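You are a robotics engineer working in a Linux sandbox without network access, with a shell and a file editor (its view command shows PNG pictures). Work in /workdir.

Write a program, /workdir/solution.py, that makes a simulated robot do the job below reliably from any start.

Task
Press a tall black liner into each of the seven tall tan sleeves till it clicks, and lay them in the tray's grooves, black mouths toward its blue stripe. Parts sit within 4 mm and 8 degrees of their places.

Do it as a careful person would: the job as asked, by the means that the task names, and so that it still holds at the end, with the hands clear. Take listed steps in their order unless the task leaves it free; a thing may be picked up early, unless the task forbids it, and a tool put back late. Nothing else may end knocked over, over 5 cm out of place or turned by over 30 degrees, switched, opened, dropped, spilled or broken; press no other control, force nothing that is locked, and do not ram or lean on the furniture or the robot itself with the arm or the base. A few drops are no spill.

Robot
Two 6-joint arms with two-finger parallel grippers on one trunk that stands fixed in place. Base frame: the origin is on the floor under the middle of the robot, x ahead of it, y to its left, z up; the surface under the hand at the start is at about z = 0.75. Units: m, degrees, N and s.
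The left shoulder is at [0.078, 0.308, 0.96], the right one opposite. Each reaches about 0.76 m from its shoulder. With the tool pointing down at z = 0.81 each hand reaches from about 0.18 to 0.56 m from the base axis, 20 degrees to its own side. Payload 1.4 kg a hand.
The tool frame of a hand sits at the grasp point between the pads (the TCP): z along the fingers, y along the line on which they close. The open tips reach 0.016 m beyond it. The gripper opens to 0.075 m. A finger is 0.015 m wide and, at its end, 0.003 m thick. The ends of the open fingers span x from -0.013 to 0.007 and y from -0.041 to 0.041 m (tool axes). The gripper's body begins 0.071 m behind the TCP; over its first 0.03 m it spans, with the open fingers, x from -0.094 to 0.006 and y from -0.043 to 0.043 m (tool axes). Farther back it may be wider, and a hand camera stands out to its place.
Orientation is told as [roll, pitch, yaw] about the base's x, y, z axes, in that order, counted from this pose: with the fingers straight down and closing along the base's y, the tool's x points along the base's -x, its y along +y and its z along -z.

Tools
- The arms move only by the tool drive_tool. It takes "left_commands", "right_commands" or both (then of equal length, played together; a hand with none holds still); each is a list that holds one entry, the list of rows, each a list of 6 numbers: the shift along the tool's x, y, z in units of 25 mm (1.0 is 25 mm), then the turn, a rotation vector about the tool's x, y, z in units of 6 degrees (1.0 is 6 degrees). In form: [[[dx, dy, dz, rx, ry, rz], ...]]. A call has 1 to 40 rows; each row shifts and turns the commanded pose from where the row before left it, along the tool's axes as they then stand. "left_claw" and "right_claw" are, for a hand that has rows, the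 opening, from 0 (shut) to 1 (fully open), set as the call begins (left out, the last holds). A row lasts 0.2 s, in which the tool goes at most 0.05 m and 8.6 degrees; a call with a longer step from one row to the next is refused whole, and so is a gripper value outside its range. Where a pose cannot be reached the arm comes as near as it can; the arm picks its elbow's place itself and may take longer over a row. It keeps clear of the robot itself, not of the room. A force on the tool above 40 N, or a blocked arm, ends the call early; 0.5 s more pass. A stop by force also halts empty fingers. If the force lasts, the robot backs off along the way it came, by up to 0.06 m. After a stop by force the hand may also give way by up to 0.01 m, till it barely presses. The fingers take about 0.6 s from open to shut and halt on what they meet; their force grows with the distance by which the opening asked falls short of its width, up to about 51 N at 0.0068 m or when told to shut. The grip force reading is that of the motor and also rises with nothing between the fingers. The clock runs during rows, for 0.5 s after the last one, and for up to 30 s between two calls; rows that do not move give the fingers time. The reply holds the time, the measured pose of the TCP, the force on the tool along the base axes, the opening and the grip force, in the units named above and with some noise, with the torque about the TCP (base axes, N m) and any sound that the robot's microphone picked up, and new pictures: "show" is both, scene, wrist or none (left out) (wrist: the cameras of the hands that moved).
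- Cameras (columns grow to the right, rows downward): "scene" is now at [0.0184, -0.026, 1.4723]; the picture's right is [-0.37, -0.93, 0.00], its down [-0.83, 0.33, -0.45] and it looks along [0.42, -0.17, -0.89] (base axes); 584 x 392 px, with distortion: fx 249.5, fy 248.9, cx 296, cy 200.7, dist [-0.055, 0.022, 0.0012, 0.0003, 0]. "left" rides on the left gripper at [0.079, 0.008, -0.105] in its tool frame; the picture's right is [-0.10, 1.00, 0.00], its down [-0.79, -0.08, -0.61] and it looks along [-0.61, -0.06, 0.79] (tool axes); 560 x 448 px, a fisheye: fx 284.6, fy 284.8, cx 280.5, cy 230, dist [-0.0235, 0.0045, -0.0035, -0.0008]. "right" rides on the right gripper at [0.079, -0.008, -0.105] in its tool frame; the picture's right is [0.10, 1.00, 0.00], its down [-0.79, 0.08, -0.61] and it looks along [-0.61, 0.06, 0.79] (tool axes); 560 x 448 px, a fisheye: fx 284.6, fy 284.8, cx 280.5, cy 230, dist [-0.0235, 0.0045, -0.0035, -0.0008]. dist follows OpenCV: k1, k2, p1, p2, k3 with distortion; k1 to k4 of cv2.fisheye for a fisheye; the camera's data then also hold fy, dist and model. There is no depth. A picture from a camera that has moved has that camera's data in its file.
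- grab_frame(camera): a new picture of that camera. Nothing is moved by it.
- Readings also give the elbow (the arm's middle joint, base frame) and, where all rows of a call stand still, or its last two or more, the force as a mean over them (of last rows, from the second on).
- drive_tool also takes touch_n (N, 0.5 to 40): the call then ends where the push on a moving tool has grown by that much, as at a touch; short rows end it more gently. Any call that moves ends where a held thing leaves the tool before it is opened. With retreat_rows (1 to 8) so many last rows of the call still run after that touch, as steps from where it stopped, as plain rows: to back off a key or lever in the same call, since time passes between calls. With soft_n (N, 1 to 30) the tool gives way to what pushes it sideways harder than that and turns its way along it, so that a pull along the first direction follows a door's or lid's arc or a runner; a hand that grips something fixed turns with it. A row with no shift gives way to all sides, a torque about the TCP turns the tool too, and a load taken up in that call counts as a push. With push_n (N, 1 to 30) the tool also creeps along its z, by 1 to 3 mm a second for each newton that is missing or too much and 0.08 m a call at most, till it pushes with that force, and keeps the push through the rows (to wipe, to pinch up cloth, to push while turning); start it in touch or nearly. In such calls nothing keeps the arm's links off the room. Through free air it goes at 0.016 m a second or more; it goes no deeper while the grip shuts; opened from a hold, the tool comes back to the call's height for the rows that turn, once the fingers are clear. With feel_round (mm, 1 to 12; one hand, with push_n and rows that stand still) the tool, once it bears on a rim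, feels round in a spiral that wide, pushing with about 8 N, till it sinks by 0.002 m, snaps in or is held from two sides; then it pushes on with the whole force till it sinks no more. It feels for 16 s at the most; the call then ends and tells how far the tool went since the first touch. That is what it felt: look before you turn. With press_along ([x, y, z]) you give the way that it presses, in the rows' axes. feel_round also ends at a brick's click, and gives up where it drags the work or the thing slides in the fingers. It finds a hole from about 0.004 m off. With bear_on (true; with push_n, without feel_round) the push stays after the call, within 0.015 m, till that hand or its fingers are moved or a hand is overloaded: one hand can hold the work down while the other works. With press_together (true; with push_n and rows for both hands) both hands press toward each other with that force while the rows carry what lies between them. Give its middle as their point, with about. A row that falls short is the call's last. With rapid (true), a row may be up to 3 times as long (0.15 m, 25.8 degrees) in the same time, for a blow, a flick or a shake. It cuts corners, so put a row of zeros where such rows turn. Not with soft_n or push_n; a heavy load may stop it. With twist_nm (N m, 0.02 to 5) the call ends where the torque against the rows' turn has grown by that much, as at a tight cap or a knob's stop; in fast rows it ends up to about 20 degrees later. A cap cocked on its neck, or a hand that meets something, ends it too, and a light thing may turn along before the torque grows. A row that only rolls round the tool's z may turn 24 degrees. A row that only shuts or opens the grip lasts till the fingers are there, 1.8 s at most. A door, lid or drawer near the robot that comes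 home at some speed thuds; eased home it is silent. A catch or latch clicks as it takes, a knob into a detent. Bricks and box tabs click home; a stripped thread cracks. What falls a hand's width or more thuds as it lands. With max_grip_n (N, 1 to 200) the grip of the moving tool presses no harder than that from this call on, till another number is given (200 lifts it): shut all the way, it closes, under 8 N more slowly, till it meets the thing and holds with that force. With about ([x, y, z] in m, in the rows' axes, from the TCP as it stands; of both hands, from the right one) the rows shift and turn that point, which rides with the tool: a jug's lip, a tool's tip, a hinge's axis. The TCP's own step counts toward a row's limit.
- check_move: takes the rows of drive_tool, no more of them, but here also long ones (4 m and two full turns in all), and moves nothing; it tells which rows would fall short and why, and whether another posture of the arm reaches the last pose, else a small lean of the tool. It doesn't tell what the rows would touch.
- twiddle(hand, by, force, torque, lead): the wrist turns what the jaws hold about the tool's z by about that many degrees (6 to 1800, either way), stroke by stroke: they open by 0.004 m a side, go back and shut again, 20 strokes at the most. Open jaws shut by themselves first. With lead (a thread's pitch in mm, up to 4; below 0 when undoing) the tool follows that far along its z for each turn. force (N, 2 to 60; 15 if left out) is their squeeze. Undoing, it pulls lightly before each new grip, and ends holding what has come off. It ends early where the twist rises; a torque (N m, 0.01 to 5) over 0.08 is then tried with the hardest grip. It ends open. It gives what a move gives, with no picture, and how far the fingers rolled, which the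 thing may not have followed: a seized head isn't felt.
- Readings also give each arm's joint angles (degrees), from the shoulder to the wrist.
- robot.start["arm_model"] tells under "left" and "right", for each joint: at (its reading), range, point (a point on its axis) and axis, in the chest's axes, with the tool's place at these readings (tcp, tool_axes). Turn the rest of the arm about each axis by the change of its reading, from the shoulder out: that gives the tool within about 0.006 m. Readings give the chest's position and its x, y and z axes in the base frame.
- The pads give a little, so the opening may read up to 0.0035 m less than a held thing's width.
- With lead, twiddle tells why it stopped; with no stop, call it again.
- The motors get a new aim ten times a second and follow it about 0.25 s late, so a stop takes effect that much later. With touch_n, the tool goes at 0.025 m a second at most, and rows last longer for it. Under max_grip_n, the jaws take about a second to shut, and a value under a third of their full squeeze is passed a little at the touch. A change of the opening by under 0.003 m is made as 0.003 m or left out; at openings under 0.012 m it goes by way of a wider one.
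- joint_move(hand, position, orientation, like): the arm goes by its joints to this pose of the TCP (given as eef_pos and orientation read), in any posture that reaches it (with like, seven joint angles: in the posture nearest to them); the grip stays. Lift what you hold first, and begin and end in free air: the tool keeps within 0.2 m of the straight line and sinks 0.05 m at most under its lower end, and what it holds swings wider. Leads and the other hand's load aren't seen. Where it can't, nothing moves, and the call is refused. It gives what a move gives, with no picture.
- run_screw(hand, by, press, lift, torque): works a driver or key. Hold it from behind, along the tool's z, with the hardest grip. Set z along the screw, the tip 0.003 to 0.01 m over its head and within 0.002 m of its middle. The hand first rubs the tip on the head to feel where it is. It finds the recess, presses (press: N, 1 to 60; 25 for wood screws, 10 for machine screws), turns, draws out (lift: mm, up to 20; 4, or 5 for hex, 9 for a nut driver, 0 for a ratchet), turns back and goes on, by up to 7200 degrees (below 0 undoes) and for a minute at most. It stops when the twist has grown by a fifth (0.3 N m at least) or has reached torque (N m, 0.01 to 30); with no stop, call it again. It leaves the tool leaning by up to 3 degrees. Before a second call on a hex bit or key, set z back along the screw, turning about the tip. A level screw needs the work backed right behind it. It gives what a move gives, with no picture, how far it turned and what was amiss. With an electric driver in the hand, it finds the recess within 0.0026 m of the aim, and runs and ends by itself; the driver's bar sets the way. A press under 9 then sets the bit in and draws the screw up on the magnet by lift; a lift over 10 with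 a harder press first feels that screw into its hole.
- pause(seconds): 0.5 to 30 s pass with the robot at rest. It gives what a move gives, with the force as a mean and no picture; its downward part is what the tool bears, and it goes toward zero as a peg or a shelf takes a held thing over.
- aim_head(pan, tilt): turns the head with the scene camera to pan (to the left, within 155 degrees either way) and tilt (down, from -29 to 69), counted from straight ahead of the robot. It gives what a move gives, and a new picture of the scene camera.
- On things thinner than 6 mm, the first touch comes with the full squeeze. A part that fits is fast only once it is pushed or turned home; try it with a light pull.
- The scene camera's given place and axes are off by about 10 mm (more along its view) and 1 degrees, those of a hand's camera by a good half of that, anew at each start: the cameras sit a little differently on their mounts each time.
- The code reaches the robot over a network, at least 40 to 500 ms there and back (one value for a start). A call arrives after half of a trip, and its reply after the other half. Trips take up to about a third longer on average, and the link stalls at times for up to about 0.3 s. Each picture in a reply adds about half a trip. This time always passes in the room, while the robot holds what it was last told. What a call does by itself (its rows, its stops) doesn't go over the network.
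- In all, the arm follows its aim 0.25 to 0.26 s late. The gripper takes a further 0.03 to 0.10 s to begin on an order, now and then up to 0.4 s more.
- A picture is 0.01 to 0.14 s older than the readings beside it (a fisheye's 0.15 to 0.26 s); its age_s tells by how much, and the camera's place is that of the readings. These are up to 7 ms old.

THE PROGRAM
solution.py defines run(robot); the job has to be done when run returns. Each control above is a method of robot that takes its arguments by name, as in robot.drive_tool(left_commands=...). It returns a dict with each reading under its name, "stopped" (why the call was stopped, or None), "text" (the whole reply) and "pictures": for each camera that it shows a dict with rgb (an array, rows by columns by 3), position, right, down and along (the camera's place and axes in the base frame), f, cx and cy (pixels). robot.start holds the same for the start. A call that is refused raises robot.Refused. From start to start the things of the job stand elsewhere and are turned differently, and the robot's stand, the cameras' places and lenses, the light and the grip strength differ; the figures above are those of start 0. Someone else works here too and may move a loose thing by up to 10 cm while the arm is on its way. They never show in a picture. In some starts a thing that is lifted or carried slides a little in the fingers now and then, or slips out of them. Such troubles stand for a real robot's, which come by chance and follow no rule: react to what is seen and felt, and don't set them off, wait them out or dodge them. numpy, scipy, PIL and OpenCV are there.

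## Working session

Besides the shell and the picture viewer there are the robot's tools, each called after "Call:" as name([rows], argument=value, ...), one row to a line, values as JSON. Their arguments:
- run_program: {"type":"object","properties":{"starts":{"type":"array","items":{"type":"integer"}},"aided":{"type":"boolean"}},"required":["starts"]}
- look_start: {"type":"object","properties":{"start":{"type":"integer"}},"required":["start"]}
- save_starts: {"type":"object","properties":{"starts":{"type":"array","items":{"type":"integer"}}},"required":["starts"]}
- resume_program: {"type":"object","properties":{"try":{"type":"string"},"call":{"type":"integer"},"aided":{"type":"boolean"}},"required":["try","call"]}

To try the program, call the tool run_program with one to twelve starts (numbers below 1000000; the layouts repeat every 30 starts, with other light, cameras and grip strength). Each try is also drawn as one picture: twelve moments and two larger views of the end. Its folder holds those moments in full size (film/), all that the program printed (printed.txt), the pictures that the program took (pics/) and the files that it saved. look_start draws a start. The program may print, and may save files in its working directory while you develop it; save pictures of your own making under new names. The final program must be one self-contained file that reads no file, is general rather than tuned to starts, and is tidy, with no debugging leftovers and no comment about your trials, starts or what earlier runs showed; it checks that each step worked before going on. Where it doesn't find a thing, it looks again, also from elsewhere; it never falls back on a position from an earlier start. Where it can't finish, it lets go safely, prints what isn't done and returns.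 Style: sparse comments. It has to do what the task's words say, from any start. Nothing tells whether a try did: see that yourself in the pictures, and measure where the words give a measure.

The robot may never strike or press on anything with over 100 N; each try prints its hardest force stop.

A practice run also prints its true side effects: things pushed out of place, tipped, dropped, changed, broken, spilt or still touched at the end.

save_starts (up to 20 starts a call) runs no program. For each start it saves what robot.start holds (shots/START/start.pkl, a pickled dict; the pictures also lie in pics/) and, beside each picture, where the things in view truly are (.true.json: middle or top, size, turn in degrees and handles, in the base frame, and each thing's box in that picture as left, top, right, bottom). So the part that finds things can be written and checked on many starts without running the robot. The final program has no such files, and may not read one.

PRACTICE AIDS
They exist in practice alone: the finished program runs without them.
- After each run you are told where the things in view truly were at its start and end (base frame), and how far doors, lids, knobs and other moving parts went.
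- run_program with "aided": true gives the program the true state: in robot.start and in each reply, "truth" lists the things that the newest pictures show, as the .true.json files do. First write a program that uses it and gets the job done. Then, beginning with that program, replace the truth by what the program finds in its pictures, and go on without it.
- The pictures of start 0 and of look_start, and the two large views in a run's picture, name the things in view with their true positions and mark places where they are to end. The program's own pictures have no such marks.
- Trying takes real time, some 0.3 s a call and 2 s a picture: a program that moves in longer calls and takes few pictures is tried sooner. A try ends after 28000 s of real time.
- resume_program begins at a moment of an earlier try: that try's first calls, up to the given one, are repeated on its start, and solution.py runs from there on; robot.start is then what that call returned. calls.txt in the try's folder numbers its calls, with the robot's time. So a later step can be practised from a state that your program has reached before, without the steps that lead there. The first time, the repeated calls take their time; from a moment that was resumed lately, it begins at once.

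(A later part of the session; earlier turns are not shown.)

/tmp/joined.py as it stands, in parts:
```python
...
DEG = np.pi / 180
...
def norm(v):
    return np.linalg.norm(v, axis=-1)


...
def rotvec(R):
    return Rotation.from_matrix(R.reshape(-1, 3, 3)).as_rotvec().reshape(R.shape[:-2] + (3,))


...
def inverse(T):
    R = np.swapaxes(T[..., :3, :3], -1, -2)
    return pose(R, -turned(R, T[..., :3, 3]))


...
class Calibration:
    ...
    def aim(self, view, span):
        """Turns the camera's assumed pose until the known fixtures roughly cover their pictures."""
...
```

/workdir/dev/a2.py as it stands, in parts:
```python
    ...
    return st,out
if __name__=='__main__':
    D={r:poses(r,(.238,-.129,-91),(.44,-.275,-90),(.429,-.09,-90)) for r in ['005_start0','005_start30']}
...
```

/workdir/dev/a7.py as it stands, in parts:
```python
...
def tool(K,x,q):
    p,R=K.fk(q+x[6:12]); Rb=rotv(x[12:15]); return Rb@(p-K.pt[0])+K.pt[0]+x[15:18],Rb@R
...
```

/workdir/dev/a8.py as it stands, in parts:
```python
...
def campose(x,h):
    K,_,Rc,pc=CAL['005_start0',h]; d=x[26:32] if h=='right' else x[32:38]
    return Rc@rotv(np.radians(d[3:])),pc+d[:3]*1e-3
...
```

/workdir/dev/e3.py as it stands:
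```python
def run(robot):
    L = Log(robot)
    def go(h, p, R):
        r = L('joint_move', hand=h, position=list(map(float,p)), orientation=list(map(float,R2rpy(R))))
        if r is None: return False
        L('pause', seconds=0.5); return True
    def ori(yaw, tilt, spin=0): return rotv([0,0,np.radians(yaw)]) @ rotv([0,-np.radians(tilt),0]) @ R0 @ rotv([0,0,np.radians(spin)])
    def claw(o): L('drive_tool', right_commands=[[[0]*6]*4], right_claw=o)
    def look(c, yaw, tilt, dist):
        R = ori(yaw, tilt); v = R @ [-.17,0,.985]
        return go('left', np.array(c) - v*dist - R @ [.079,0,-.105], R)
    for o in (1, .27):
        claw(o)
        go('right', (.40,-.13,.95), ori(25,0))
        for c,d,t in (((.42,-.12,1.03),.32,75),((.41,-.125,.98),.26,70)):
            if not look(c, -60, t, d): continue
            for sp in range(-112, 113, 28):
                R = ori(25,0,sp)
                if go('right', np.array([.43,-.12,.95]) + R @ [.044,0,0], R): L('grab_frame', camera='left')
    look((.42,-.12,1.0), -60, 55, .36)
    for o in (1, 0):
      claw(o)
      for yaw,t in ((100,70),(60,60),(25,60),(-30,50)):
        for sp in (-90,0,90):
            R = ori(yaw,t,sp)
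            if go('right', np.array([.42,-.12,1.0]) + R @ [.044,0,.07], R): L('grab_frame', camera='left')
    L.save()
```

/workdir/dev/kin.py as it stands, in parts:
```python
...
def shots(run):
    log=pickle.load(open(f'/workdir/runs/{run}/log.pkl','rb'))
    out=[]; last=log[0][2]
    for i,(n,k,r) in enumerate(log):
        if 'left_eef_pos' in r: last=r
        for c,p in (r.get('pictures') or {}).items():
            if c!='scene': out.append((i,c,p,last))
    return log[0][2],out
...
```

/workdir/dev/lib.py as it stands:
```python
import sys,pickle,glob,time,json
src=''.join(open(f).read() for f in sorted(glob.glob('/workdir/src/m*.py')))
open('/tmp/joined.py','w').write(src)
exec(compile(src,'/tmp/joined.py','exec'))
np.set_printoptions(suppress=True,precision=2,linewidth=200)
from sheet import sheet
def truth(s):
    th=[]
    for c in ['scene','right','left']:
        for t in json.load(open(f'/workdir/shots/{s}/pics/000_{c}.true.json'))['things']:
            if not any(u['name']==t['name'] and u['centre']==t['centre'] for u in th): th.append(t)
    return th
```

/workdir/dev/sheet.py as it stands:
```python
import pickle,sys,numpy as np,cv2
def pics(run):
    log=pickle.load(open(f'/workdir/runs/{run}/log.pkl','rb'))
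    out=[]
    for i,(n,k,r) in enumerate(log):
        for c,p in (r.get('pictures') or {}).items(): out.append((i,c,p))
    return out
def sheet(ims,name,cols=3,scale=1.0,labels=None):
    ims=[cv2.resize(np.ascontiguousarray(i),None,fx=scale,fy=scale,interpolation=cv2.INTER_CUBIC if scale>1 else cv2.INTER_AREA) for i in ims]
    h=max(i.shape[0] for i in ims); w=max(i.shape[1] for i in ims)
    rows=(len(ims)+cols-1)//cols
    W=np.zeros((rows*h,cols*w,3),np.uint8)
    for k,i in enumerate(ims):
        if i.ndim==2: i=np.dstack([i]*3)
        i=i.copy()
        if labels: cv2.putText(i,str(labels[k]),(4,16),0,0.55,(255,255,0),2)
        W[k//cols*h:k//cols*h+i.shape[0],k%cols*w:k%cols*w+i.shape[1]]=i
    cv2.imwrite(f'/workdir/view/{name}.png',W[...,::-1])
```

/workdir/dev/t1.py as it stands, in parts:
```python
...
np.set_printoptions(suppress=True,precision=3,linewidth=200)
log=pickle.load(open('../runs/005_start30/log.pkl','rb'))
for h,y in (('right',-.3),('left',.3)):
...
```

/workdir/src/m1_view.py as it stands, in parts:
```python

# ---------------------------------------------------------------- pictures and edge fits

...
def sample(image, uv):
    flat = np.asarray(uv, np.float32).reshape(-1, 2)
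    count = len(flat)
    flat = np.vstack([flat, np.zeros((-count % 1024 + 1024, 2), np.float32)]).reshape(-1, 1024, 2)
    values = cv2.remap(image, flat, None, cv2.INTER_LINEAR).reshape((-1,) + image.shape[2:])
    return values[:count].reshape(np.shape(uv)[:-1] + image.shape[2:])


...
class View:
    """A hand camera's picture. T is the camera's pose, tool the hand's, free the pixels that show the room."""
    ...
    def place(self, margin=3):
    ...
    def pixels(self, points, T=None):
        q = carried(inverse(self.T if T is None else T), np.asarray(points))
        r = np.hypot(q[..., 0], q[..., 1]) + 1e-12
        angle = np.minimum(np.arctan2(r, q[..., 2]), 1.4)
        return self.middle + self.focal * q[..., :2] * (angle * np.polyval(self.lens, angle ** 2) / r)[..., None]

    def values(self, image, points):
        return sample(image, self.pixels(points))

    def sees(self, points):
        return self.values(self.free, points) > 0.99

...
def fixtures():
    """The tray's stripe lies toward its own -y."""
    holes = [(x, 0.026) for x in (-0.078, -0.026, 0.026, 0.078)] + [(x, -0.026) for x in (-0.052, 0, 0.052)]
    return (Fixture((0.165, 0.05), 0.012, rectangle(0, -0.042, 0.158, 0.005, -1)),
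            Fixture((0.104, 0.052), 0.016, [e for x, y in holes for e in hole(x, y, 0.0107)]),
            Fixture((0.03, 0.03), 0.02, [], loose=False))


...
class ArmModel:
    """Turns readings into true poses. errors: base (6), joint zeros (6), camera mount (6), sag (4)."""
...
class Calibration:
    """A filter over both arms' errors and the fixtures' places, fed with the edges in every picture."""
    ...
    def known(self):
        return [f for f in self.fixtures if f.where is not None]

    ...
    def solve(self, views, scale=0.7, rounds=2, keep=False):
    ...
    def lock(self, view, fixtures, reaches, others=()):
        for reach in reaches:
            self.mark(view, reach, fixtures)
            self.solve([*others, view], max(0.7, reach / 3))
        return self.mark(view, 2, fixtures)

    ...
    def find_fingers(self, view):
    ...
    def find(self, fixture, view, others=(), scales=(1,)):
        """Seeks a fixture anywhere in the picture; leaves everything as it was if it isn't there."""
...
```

View /workdir/view/a.png

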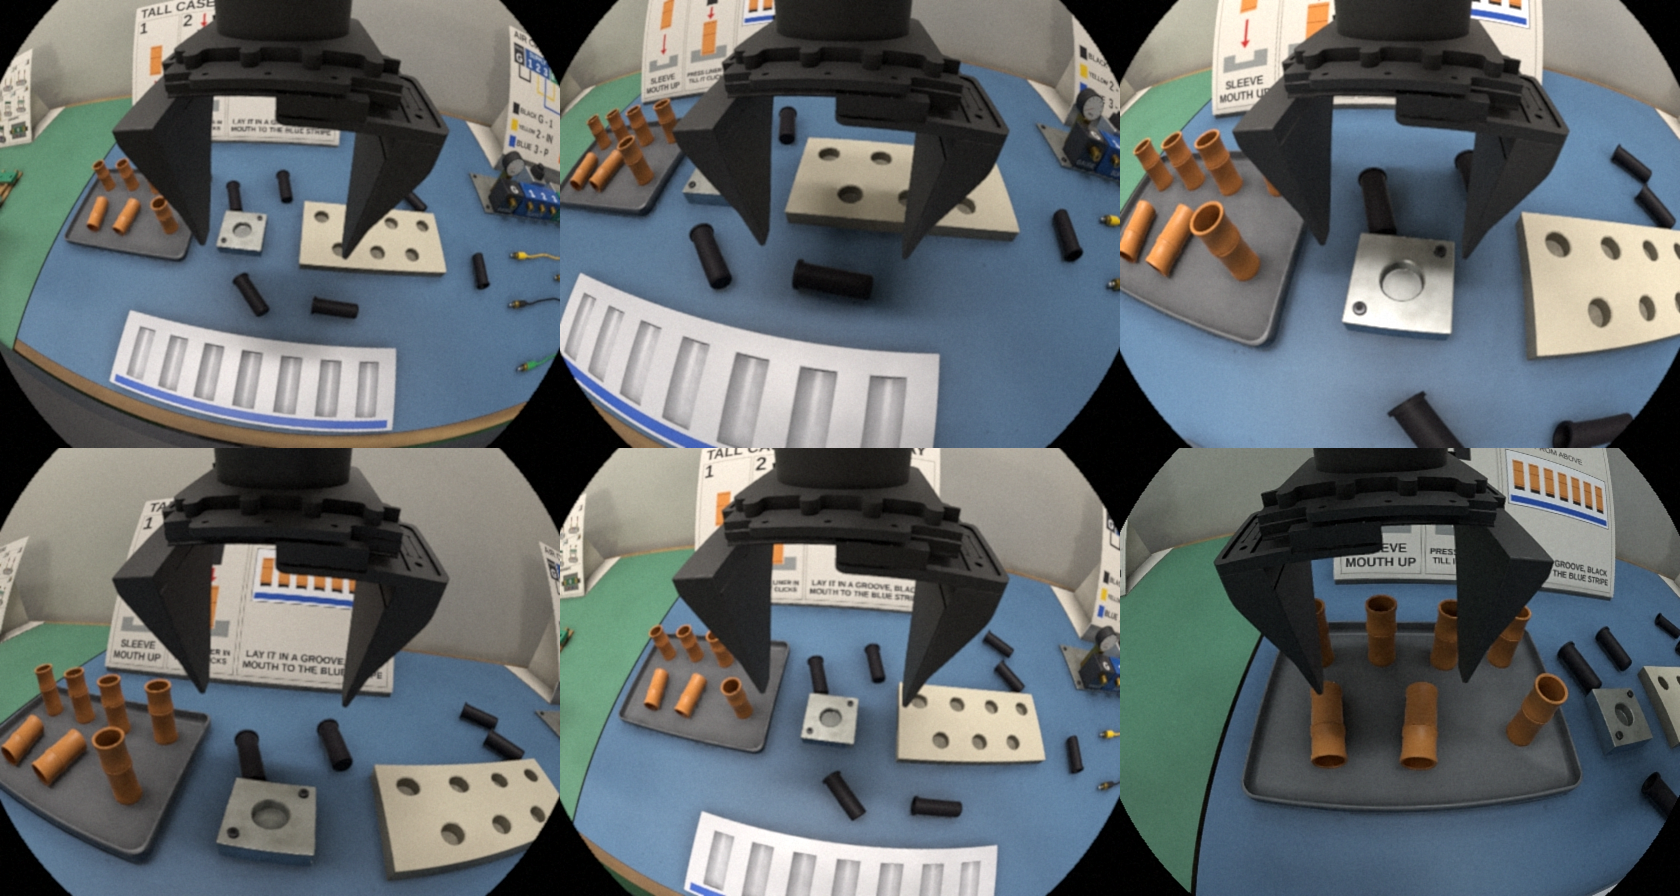

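```bash
cd /workdir/dev; cat > t3.py <<'EOF'
from lib import *
def replies(run):
    log=pickle.load(open(f'/workdir/runs/{run}/log.pkl','rb'))
    st=log[0][2]; out=[]; last=st
    for n,k,r in log[1:]:
        if n=='grab_frame':
            d=dict(last); d['pictures']=r['pictures']; out.append((k['camera'],d))
        else: last=r
    return st,out
if __name__=='__main__':
  for run in ['005_start0','005_start30']:
    st,out=replies(run)
    arms={s:ArmModel(st,s) for s in ('right','left')}; fx=fixtures(); C=Calibration(list(arms.values()),fx)
    views=[]
    for s in arms:
        v=View(arms[s],st); m=C.find_fingers(v); E=inverse(arms[s].nominal_mount)@m; arms[s].errors[12:18]=np.r_[E[:3,3],rotvec(E[:3,:3])]; v.place()
        if s=='right':
            print(C.find(fx[0],v,scales=(.88,1,1.12))); views.append(v)
    for s in arms:
        n=0
        for c,r in out:
            if c!=s: continue
            n+=1
            if n>10: break
            t0=time.time()
            v=View(arms[s],r); T0=v.T.copy()
            C.aim(v,12*DEG); T1=v.T.copy()
            res=C.lock(v,C.known(),(10,6,4,3,2),views)
            for f in fx:
                if f.where is None: C.find(f,v,views)
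            views.append(v)
            E=inverse(T0)@v.T; E1=inverse(T1)@v.T
            print(s,n,[np.round(x,2).tolist() for x in res.values()],E[:3,3]*1e3,norm(rotvec(E[:3,:3]))/DEG,norm(rotvec(E1[:3,:3]))/DEG,v.slack/DEG,round(time.time()-t0,1))
    C.solve(views,keep=True)
    for s in arms: print(s,arms[s].errors*np.r_[[1e3]*3,[1/DEG]*9,[1e3]*3,[1/DEG]*7])
    print([f.where*[1e3,1e3,1/DEG] for f in fx])
    for s in arms:
        errs=[]
        for c,r in [x for x in out if x[0]==s][10:]:
            v=View(arms[s],r); T0=v.tool.copy()
            res=C.lock(v,C.known(),(6,4,2)); C.solve([v],keep=True)
            errs.append(np.r_[(v.tool[:3,3]-T0[:3,3])*1e3,rotvec(v.tool[:3,:3]@T0[:3,:3].T)/DEG,v.slack/DEG])
        print(s,'rms',np.sqrt(np.mean(np.square(errs),0)),'max',np.abs(errs).max(0))
    for s in arms: print(s,arms[s].errors*np.r_[[1e3]*3,[1/DEG]*9,[1e3]*3,[1/DEG]*7])
    print([f.where*[1e3,1e3,1/DEG] for f in fx])
EOF
python t3.py 2>&1 | cut -c1-220
```

```text
True
right 1 [[0.56, 0.15]] [ 5.27 -2.5   5.28] 4.042414030216282 19.649697525838725 [-0.08 -0.01 -0.05 -0.13 -0.31 -0.05] 0.9
right 2 [[0.89, 0.3], [0.8, 1.0], [1.0, 1.0]] [ 2.96 -0.55 -4.55] 3.5707413859327053 3.480323787679278 [ 0.03 -0.01 -0.02 -0.05 -0.02 -0.12] 0.1
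right 3 [[0.99, 0.4], [0.94, 0.98], [1.0, 1.0]] [ -4.33 -11.31  -0.28] 3.8268862835554525 4.827945067950377 [-0.09 -0.02 -0.04 -0.18 -0.01  0.2 ] 0.1
right 4 [[1.0, 0.32], [0.34, 1.0], [1.0, 1.0]] [ 0.45 -0.01  0.62] 0.20711096221789818 1.0361622278048144 [ 0.05  0.01  0.02 -0.02  0.02 -0.07] 0.1
right 5 [[0.7, 0.4], [1.0, 0.77], [0.72, 0.39]] [-7.4   8.01 -7.85] 1.984925351677177 1.7694910884240198 [-0.07 -0.19 -0.22 -0.15  0.29  0.05] 0.2
right 6 [[0.58, 0.13], [0.63, 1.0], [0.84, 0.96]] [-2.85  1.93  1.9 ] 0.6230241447301236 3.8642793323218148 [ 0.08 -0.02 -0.04 -0.08  0.14  0.13] 0.2
right 7 [[0.57, 0.11], [0.84, 0.98], [1.0, 0.5]] [-0.29 -0.16 -0.34] 0.44160781114368114 0.27229622217069116 [-0.06 -0.09 -0.12 -0.01 -0.21 -0.06] 0.2
right 8 [[0.59, 0.11], [0.99, 1.0], [1.0, 1.0]] [1.57 0.76 0.22] 0.3467761697825999 0.3389686832867664 [-0.05 -0.06 -0.11 -0.05 -0.15 -0.11] 0.2
right 9 [[0.51, 0.25], [1.0, 0.96], [1.0, 0.94]] [1.12 0.32 0.02] 0.5198166272752645 1.1702332365469674 [-0.   -0.07 -0.09 -0.16 -0.18  0.01] 0.2
right 10 [[0.72, 0.64], [0.91, 0.67], [1.0, 0.28]] [-0.74  1.67 -3.26] 0.43148116348287113 1.5475954515658334 [-0.01 -0.26 -0.21  0.23  0.29 -0.01] 0.2
left 1 [[0.93, 0.36], [1.0, 1.0], [0.72, 1.0]] [-11.9   -1.48 -10.96] 4.003011863889294 1.8282387630754906 [ 0. -0. -0. -0. -0. -0.] 0.2
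left 2 [[1.0, 1.0], [0.87, 0.35], [1.0, 0.0]] [ -7.21 -37.28  -9.26] 4.070924564227314 6.509517008694751 [ 0.05 -0.02  0.    0.02  0.06 -0.18] 0.3
left 3 [[1.0, 1.0], [1.0, 0.39], [1.0, 0.06]] [ 1.14 24.45 11.38] 3.262601884111556 7.755403900929397 [ 0.05 -0.19 -0.09  0.12  0.    0.04] 0.3
left 4 [[0.62, 0.99], [1.0, 0.48], [1.0, 0.0]] [-1.2   0.78  0.42] 1.6459223129071563 1.2006070776525801 [-0.08  0.07  0.03  0.08 -0.07  0.06] 0.3
left 5 [[0.78, 0.67], [0.94, 0.69], [1.0, 0.0]] [ 1.49  3.83 -6.16] 1.298792372625511 1.2433904532145577 [-0.16 -0.03 -0.01  0.12 -0.4  -0.04] 0.3
left 6 [[0.12, 0.19], [1.0, 0.99], [1.0, 0.69]] [0.04 1.37 5.65] 1.555778127236723 0.5125362089359063 [-0.01  0.08  0.04  0.12  0.17  0.24] 0.3
left 7 [[0.93, 0.82], [1.0, 0.84], [1.0, 0.06]] [9.34 2.02 0.41] 0.6604801691664334 4.933458023398961 [ 0.03 -0.04 -0.02  0.11  0.03 -0.23] 0.3
left 8 [[0.85, 0.99], [1.0, 0.63], [1.0, 0.03]] [-0.84 -0.68  2.69] 0.45764084294179946 1.193477586840247 [-0.02  0.09  0.01 -0.15 -0.11 -0.1 ] 0.3
left 9 [[1.0, 0.99], [1.0, 0.92], [1.0, 0.16]] [ 1.8  -0.2  -0.35] 0.14046411635782197 0.6040325687523579 [ 0.01 -0.01 -0.01 -0.02  0.03  0.11] 0.4
left 10 [[0.97, 1.0], [0.82, 0.88], [1.0, 0.16]] [ 1.63  0.53 -0.08] 0.18116277210652112 0.9743738383113841 [ 0.03 -0.03 -0.06 -0.1   0.1  -0.02] 0.4
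right [  7.23  -0.81  -4.7    0.93  -0.15  -0.85  -1.52  -2.78   3.32  -0.78   0.41  -1.71  -2.24  -0.22 -10.03  -1.16  -0.31  -0.21  -0.23   0.04  -0.99  -0.03]
left [-7.35  0.98  0.16  0.57 -1.48 -0.35 -0.61  0.9  -0.61 -3.07 -0.8  -5.4  -5.4  -2.99 -8.75 -0.34  0.02 -0.08  0.04 -0.15  0.1  -0.36]
[array([ 236.35, -136.21,  -92.44]), array([ 437.09, -288.94,  -91.66]), array([ 431.64, -104.25, -181.92])]
right rms [2.17 3.4  1.52 0.21 0.25 0.51 0.18 0.15 0.12 0.26 0.17 0.17] max [ 7.39 13.81  3.19  0.48  0.58  1.75  0.51  0.28  0.28  0.66  0.31  0.47]
left rms [0.57 0.56 0.27 0.08 0.09 0.12 0.08 0.03 0.02 0.06 0.06 0.07] max [1.26 1.27 0.69 0.25 0.29 0.25 0.2  0.07 0.05 0.17 0.18 0.21]
right [ 8.19 -1.22 -5.72  0.55 -1.5   0.41 -1.69 -0.99  1.94  0.01  0.8  -1.01 -2.95  0.03 -9.22 -1.01 -0.09 -0.24 -0.1   0.78 -0.93 -0.85]
left [-8.39  1.15 -0.6   0.4  -1.32 -0.07 -0.32  0.53  0.01 -3.2  -0.71 -5.16 -3.93 -1.8  -9.06 -0.26  0.   -0.12  0.37 -0.25  0.59 -0.5 ]
[array([ 238.24, -131.62,  -92.02]), array([ 438.71, -282.  ,  -91.11]), array([ 431.45,  -97.12, -181.18])]
True
right 1 [[0.55, 1.0]] [-1.52 -1.54 -2.23] 1.142370892796865 0.5196973048294098 [ 0.    0.01  0.02  0.06  0.03 -0.02] 0.8
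right 2 [[0.89, 0.99], [0.83, 1.0], [1.0, 0.94]] [-1.45  1.59  0.69] 0.9755997585708449 0.6754966742275765 [ 0.01  0.    0.   -0.    0.04  0.02] 0.1
right 3 [[0.99, 1.0], [0.93, 0.99], [1.0, 1.0]] [ 0.25 -0.92  0.04] 0.1009944215458098 0.1009944215458098 [0.01 0.01 0.01 0.01 0.06 0.05] 0.1
right 4 [[1.0, 1.0], [0.34, 1.0], [1.0, 1.0]] [0.16 1.   0.57] 0.3862014830595173 0.3862014830595173 [ 0.1  -0.01  0.02  0.12 -0.01 -0.1 ] 0.1
right 5 [[0.69, 0.95], [1.0, 1.0], [0.66, 0.43]] [ 1.59 -0.12 -0.01] 0.4638840278285843 1.3016866647914407 [ 0.01  0.01 -0.03 -0.19 -0.04  0.04] 0.1
right 6 [[0.64, 1.0], [0.63, 1.0], [0.81, 1.0]] [ 0.76 -0.08  1.12] 0.2595886503603299 0.4831096436080869 [-0.    0.04  0.05  0.    0.04  0.06] 0.2
right 7 [[0.59, 1.0], [0.88, 0.99], [1.0, 1.0]] [-0.04  0.09  0.19] 0.1556280562363726 0.615067014742934 [ 0.01  0.01 -0.04 -0.02 -0.07 -0.12] 0.2
right 8 [[0.63, 1.0], [1.0, 1.0], [1.0, 1.0]] [ 0.23  0.18 -0.06] 0.13787097786457675 0.13787097786457675 [ 0.01  0.01 -0.01  0.07  0.04 -0.02] 0.2
right 9 [[0.52, 0.98], [1.0, 1.0], [1.0, 0.78]] [-0.16  0.39 -0.33] 0.08713090299511822 0.5806443059995844 [ 0.01 -0.03 -0.04  0.01 -0.02 -0.03] 0.2
right 10 [[0.7, 0.99], [0.91, 1.0], [1.0, 0.56]] [ 0.31 -0.34  0.17] 0.2836628130990803 1.3141893541370109 [ 0.05  0.01 -0.02 -0.14 -0.15 -0.03] 0.2
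left 1 [[0.9, 1.0], [1.0, 1.0], [0.75, 0.88]] [-8.78  2.88 -2.39] 4.153400105038527 2.9752249986822976 [ 0. -0. -0. -0. -0. -0.] 0.2
left 2 [[1.0, 1.0], [0.77, 1.0], [1.0, 1.0]] [-4.16 -2.34  4.88] 0.6056596663215769 0.3743185581096652 [ 0.01  0.01  0.   -0.01  0.04 -0.02] 0.3
left 3 [[0.98, 1.0], [1.0, 0.99], [1.0, 0.56]] [0.24 2.58 0.88] 0.66712178343502 3.3550646758834133 [-0.03 -0.   -0.01 -0.01 -0.02  0.06] 0.3
left 4 [[0.5, 1.0], [0.96, 0.95], [1.0, 0.97]] [-0.39  0.35 -0.68] 0.08379244750747088 0.5904181260920459 [-0.01 -0.01 -0.02 -0.   -0.   -0.01] 0.3
left 5 [[0.72, 1.0], [0.9, 1.0], [0.81, 1.0]] [ 0.49 -1.53  0.05] 0.3125542379362876 0.6791671277983365 [-0.1   0.01  0.01 -0.09 -0.05  0.02] 0.3
left 6 [[0.09, 1.0], [1.0, 1.0], [1.0, 0.97]] [-1.06  0.   -0.07] 0.29490571985292746 0.5166231101696215 [-0.09  0.02 -0.01  0.02 -0.1   0.02] 0.3
left 7 [[0.61, 1.0], [1.0, 0.99], [1.0, 0.69]] [-1.17  0.6   0.22] 0.32957938439072165 3.0093842149018277 [-0.02  0.01 -0.01 -0.09  0.01  0.01] 0.3
left 8 [[0.8, 1.0], [0.96, 1.0], [1.0, 0.78]] [ 0.83 -0.39 -0.22] 0.1754469896097255 0.683702922187887 [-0.01 -0.01  0.   -0.04  0.05 -0.03] 0.4
left 9 [[1.0, 0.97], [1.0, 1.0], [1.0, 0.75]] [ 0.5  -0.33  0.35] 0.08638525516412472 0.5987601173485996 [-0.04  0.03  0.01 -0.06  0.    0.05] 0.4
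left 10 [[0.87, 1.0], [0.77, 1.0], [0.97, 0.97]] [ 0.56  0.12 -0.27] 0.20805242689571865 0.7523395534340719 [ 0.05  0.   -0.01 -0.03  0.12  0.02] 0.4
right [ 4.33 -1.18 -1.66  0.03 -0.8  -0.52 -0.92  0.28  0.09  1.15  0.7  -0.68  2.11 -0.69 -4.54 -0.26  0.28 -0.21  0.06 -0.52  0.82 -0.09]
left [-4.54  1.7   0.86  0.53 -0.96 -0.16 -0.29  0.51 -0.04 -3.52 -0.67 -5.67  3.83  5.02  1.91 -0.08  0.13 -0.19  0.09  0.05  0.17 -0.22]
[array([ 242.33, -132.54,  -92.2 ]), array([ 441.74, -282.68,  -91.14]), array([ 434.61,  -97.49, -181.22])]
right rms [0.52 0.75 0.32 0.11 0.1  0.14 0.08 0.02 0.03 0.09 0.09 0.08] max [1.02 1.77 1.01 0.26 0.23 0.27 0.18 0.06 0.07 0.18 0.22 0.21]
left rms [0.53 0.55 0.36 0.08 0.09 0.11 0.09 0.03 0.01 0.06 0.06 0.05] max [1.33 1.58 0.89 0.2  0.31 0.27 0.2  0.1  0.04 0.14 0.16 0.13]
right [ 3.87 -0.92 -0.69  0.12 -1.33 -0.51 -0.85  0.8   0.24  1.03  0.83 -0.52  2.01 -0.94 -3.89 -0.34  0.31 -0.27  0.07 -0.38  1.18 -0.58]
left [-4.07  1.44 -0.34  0.34 -1.15 -0.13 -0.38  0.44  0.03 -3.19 -0.65 -5.67  3.99  4.59  1.99 -0.05  0.17 -0.17  0.44 -0.12  0.76 -0.45]
[array([ 241.77, -131.76,  -92.18]), array([ 441.18, -281.95,  -91.16]), array([ 434.08,  -96.72, -181.22])]
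```

```bash
cd /workdir/dev; cat > t4.py <<'EOF'
from t3 import *
run='005_start30'
st,out=replies(run)
arms={s:ArmModel(st,s) for s in ('right','left')}; fx=fixtures(); C=Calibration(list(arms.values()),fx)
views=[]
for s in arms:
    v=View(arms[s],st); m=C.find_fingers(v); E=inverse(arms[s].nominal_mount)@m; arms[s].errors[12:18]=np.r_[E[:3,3],rotvec(E[:3,:3])]; v.place()
    if s=='right':
        print(C.find(fx[0],v,scales=(.88,1,1.12))); views.append(v)
for s in arms:
    for n,(c,r) in enumerate([x for x in out if x[0]==s]):
        v=View(arms[s],r)
        if n<10:
            C.aim(v,12*DEG); C.lock(v,C.known(),(10,6,4,3,2),views[-20:])
            for f in fx:
                if f.where is None: C.find(f,v,views)
        else:
            if n==10: C.solve(views[-11:] if s=='right' else views[-10:],keep=True)
            C.lock(v,C.known(),(6,4,2)); C.solve([v],keep=True)
        views.append(v)
pickle.dump(dict(errors={s:arms[s].errors for s in arms},where=[f.where for f in fx],slack=[v.slack for v in views[1:]],T=[v.T for v in views[1:]]),open('cal30.pkl','wb'))
cell=.001
for z,name in ((.75,'a'),):
    xy=np.array([.95,.6])-cell*np.moveaxis(np.mgrid[:1000,:1400],0,-1)[::2,::2]
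    P=np.dstack([xy,np.full(xy.shape[:2],z)])
    st_=[]
    for v in views[::2]:
        uv=v.pixels(P); im=sample(v.rgb,uv); im[sample(v.free,uv)<.99]=np.nan; st_.append(im.astype(np.float16))
    M=np.nan_to_num(np.nanmedian(np.array(st_,np.float32),0)).astype(np.uint8)
    M=cv2.resize(M,None,fx=2,fy=2)
    for x in np.arange(0,.95,.1): cv2.line(M,(0,int((.95-x)/cell)),(25,int((.95-x)/cell)),(255,0,0)); cv2.putText(M,'%.1f'%x,(28,int((.95-x)/cell)),0,.5,(255,0,0))
    for y in np.arange(-.7,.6,.1): cv2.line(M,(int((.6-y)/cell),0),(int((.6-y)/cell),25),(255,0,0)); cv2.putText(M,'%.1f'%y,(int((.6-y)/cell),40),0,.5,(255,0,0))
    sheet([M],name,1)
EOF
python t4.py 2>&1 | tail -3
```

```text
True
```

View /workdir/view/a.png

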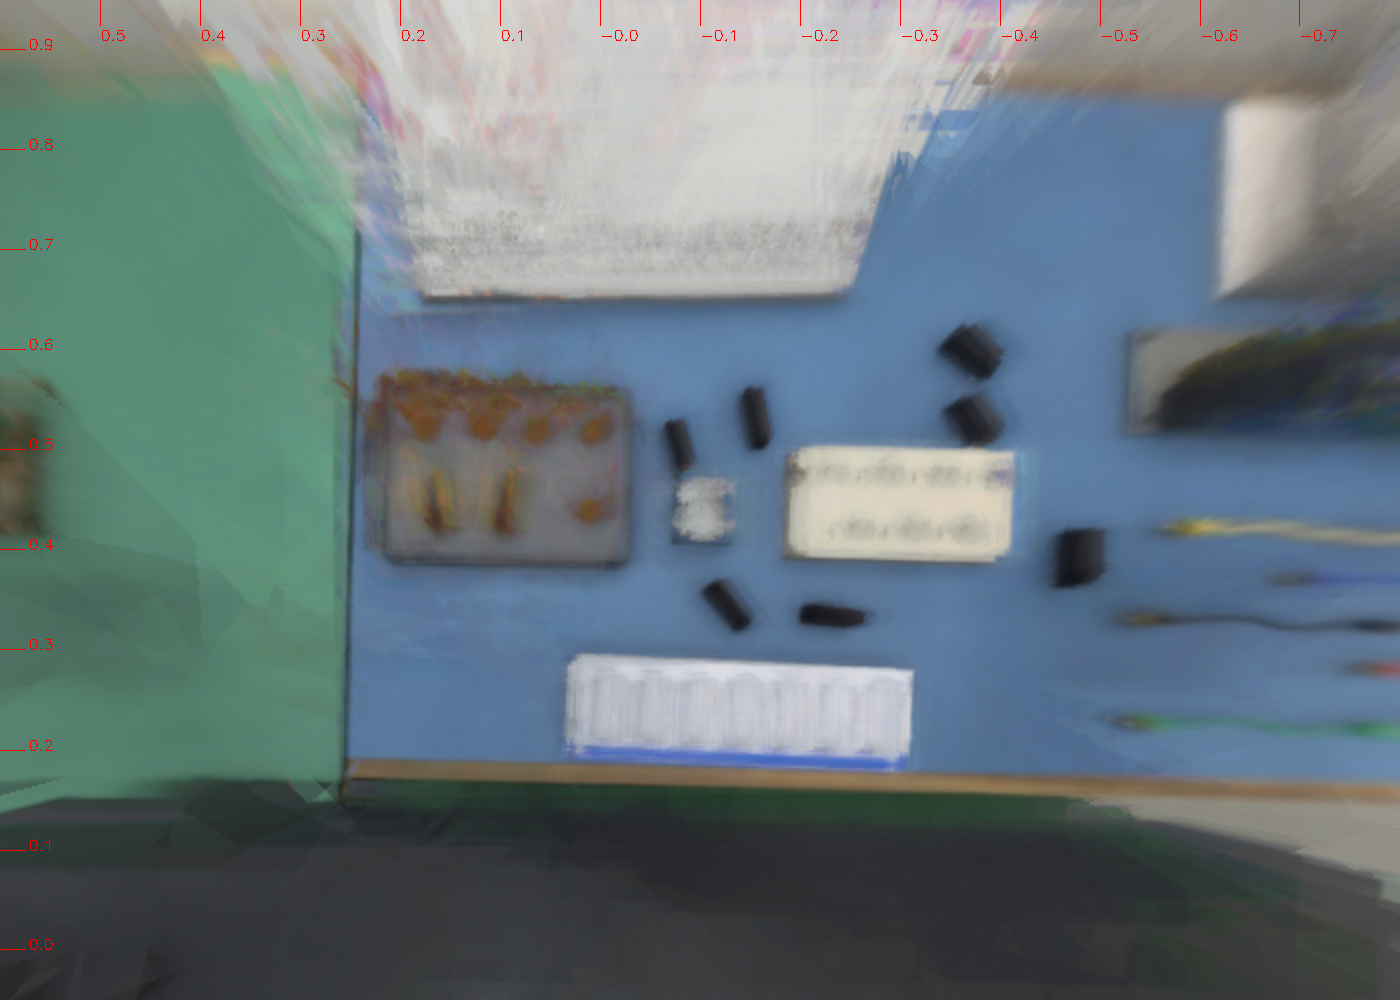

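```bash
cd /workdir/dev; cat > rec.py <<'EOF'
from t3 import *
def load30():
    st,out=replies('005_start30'); cal=pickle.load(open('/workdir/dev/cal30.pkl','rb'))
    arms={s:ArmModel(st,s) for s in ('right','left')}; fx=fixtures()
    for s in arms: arms[s].errors=cal['errors'][s]
    for f,w in zip(fx,cal['where']): f.where=w
    views=[]
    for (c,r),sl in zip(out,cal['slack']):
        v=View(arms[c],r); v.slack=sl; v.place(); views.append(v)
    return arms,fx,views
EOF
cat > t5.py <<'EOF'
from rec import *
arms,fx,views=load30()
from scipy.optimize import minimize
def edge_score(P,d,img):
    s=0;n=0
    for v in views:
        ok=v.sees(P+d)&v.sees(P-d)
        if ok.sum()<3: continue
        s+=np.abs(v.values(img(v),P+d)-v.values(img(v),P-d))[ok].clip(0,40).sum(); n+=ok.sum()
    return s/max(n,1)
for v in views: v.g=v.rgb[...,1]-v.rgb[...,2]
best=[]
ys=np.linspace(-.2,.2,9)
for z in np.arange(.6,.86,.02):
    r=[(edge_score(np.stack([x+0*ys,ys,z+0*ys],1),np.array([.003,0,0]),lambda v:v.g),x) for x in np.arange(.05,.15,.002)]
    print('plate z %.2f'%z,'%.1f %.3f'%max(r))
# card side edge
for y0 in (-.25,.18):
  res=[]
  for lean in range(0,40,3):
    for dy in np.arange(-.015,.016,.003):
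        t=np.linspace(.02,.12,8); P=np.stack([.655+t*np.sin(lean*DEG),y0+dy+0*t,.75+t*np.cos(lean*DEG)],1)
        res.append((edge_score(P,np.array([0,.003,0]),lambda v:v.red),lean,y0+dy))
  print(sorted(res)[-3:])
ims=[v.rgb[::-1,::-1].astype(np.uint8) for v in views[3::8]]
sheet(ims,'a',4,.75)
EOF
python t5.py
```

```text
plate z 0.60 9.5 0.114
plate z 0.62 9.7 0.124
plate z 0.64 10.8 0.136
plate z 0.66 12.2 0.144
plate z 0.68 12.5 0.148
plate z 0.70 9.6 0.148
plate z 0.72 6.5 0.148
plate z 0.74 2.7 0.136
plate z 0.76 3.5 0.148
plate z 0.78 1.8 0.148
plate z 0.80 0.5 0.144
plate z 0.82 0.6 0.138
plate z 0.84 0.6 0.148
[(np.float64(31.52530184659091), 18, np.float64(-0.241)), (np.float64(32.36226423816568), 24, np.float64(-0.244)), (np.float64(34.03085550742574), 21, np.float64(-0.244))]
[(np.float64(27.82790071770335), 21, np.float64(0.18)), (np.float64(28.253484660823172), 21, np.float64(0.183)), (np.float64(28.710073078648325), 18, np.float64(0.18))]
```

View /workdir/view/a.png

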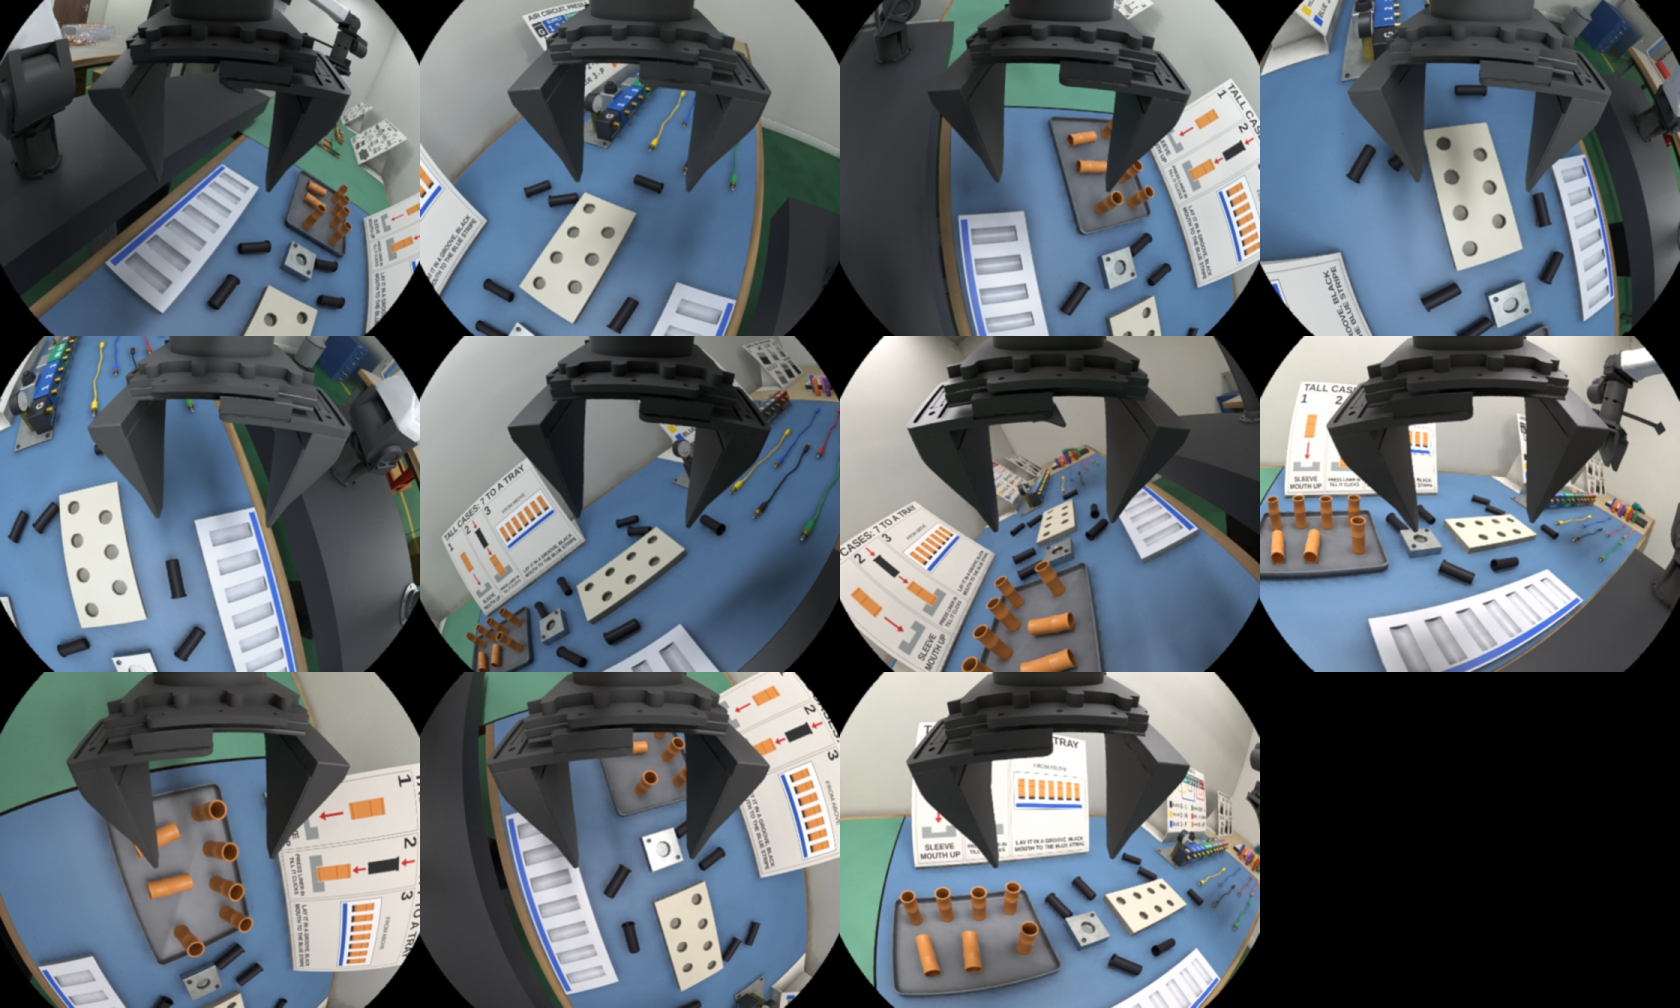

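```bash
cd /workdir/dev; cat > t6.py <<'EOF'
from rec import *
arms,fx,views=load30()
def edge_score(P,d,img):
    s=0;n=0
    for v in views:
        ok=v.sees(P+d)&v.sees(P-d)
        if ok.sum()<3: continue
        s+=(v.values(img(v),P+d)-v.values(img(v),P-d))[ok].clip(-15,15).sum(); n+=ok.sum()
    return s/max(n,1)
ys=np.linspace(-.2,.2,9)
for z in np.arange(.78,.95,.01):
    r=[(edge_score(np.stack([x+0*ys,ys,z+0*ys],1),np.array([-.002,0,.002]),lambda v:v.red),x) for x in np.arange(.1,.19,.003)]
    print('top z %.2f'%z,'%.1f %.3f'%max(r))
ims=[]
for k in (3,35,19,27):
    v=views[k]; im=np.clip(v.rgb*2.2,0,255).astype(np.uint8)
    for z in (.68,.89):
        for p in v.pixels(np.stack([.148+0*np.arange(21),np.linspace(-.5,.5,21),z+0*np.arange(21)],1)): cv2.circle(im,tuple(int(c) for c in p),1,(255,0,0),-1)
    ims.append(im[::-1,::-1])
sheet(ims,'a',2,1.3)
EOF
python t6.py; python - <<'EOF'
import pickle
d=pickle.load(open('/workdir/shots/0/start.pkl','rb')); print(d['arm_model']['right'])
EOF
```

```text
top z 0.78 3.8 0.160
top z 0.79 4.4 0.166
top z 0.80 3.2 0.169
top z 0.81 1.8 0.127
top z 0.82 1.9 0.136
top z 0.83 2.1 0.136
top z 0.84 3.4 0.148
top z 0.85 5.7 0.160
top z 0.86 7.3 0.169
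top z 0.87 4.4 0.178
top z 0.88 2.6 0.187
top z 0.89 1.2 0.187
top z 0.90 1.3 0.187
top z 0.91 2.1 0.100
top z 0.92 1.8 0.106
top z 0.93 2.3 0.100
top z 0.94 4.7 0.100
{'at': [27.68, 9.95, 0.0, 96.71, 72.95, 89.68, 27.62], 'range': [[-148.0, 173.0], [-88.0, 118.0], [0.0, 0.0], [2.0, 175.0], [-88.0, 88.0], [2.0, 178.0], [-118.0, 118.0]], 'point': [[0.06, -0.3, -0.0409], [0.0777, -0.2907, 0.0], [0.0777, -0.2907, 0.0], [0.1181, -0.2695, 0.26], [0.3412, -0.1525, 0.2473], [0.3766, -0.1339, 0.1735], [0.3418, -0.152, 0.138]], 'axis': [[0.0, 0.0, 1.0], [-0.4645, 0.8856, 0.0], [0.0, 0.0, 0.0], [-0.4645, 0.8856, 0.0], [-0.4645, 0.8856, 0.0], [-0.8856, -0.4645, -0.0067], [0.0033, 0.0081, -1.0]], 'slides': [False, False, False, False, False, False, False], 'tcp': [0.2982, -0.151, 0.0068], 'tool_axes': [[-1.0, -0.0009, -0.0033], [-0.0009, 1.0, 0.0081], [0.0033, 0.0081, -1.0]]}
```

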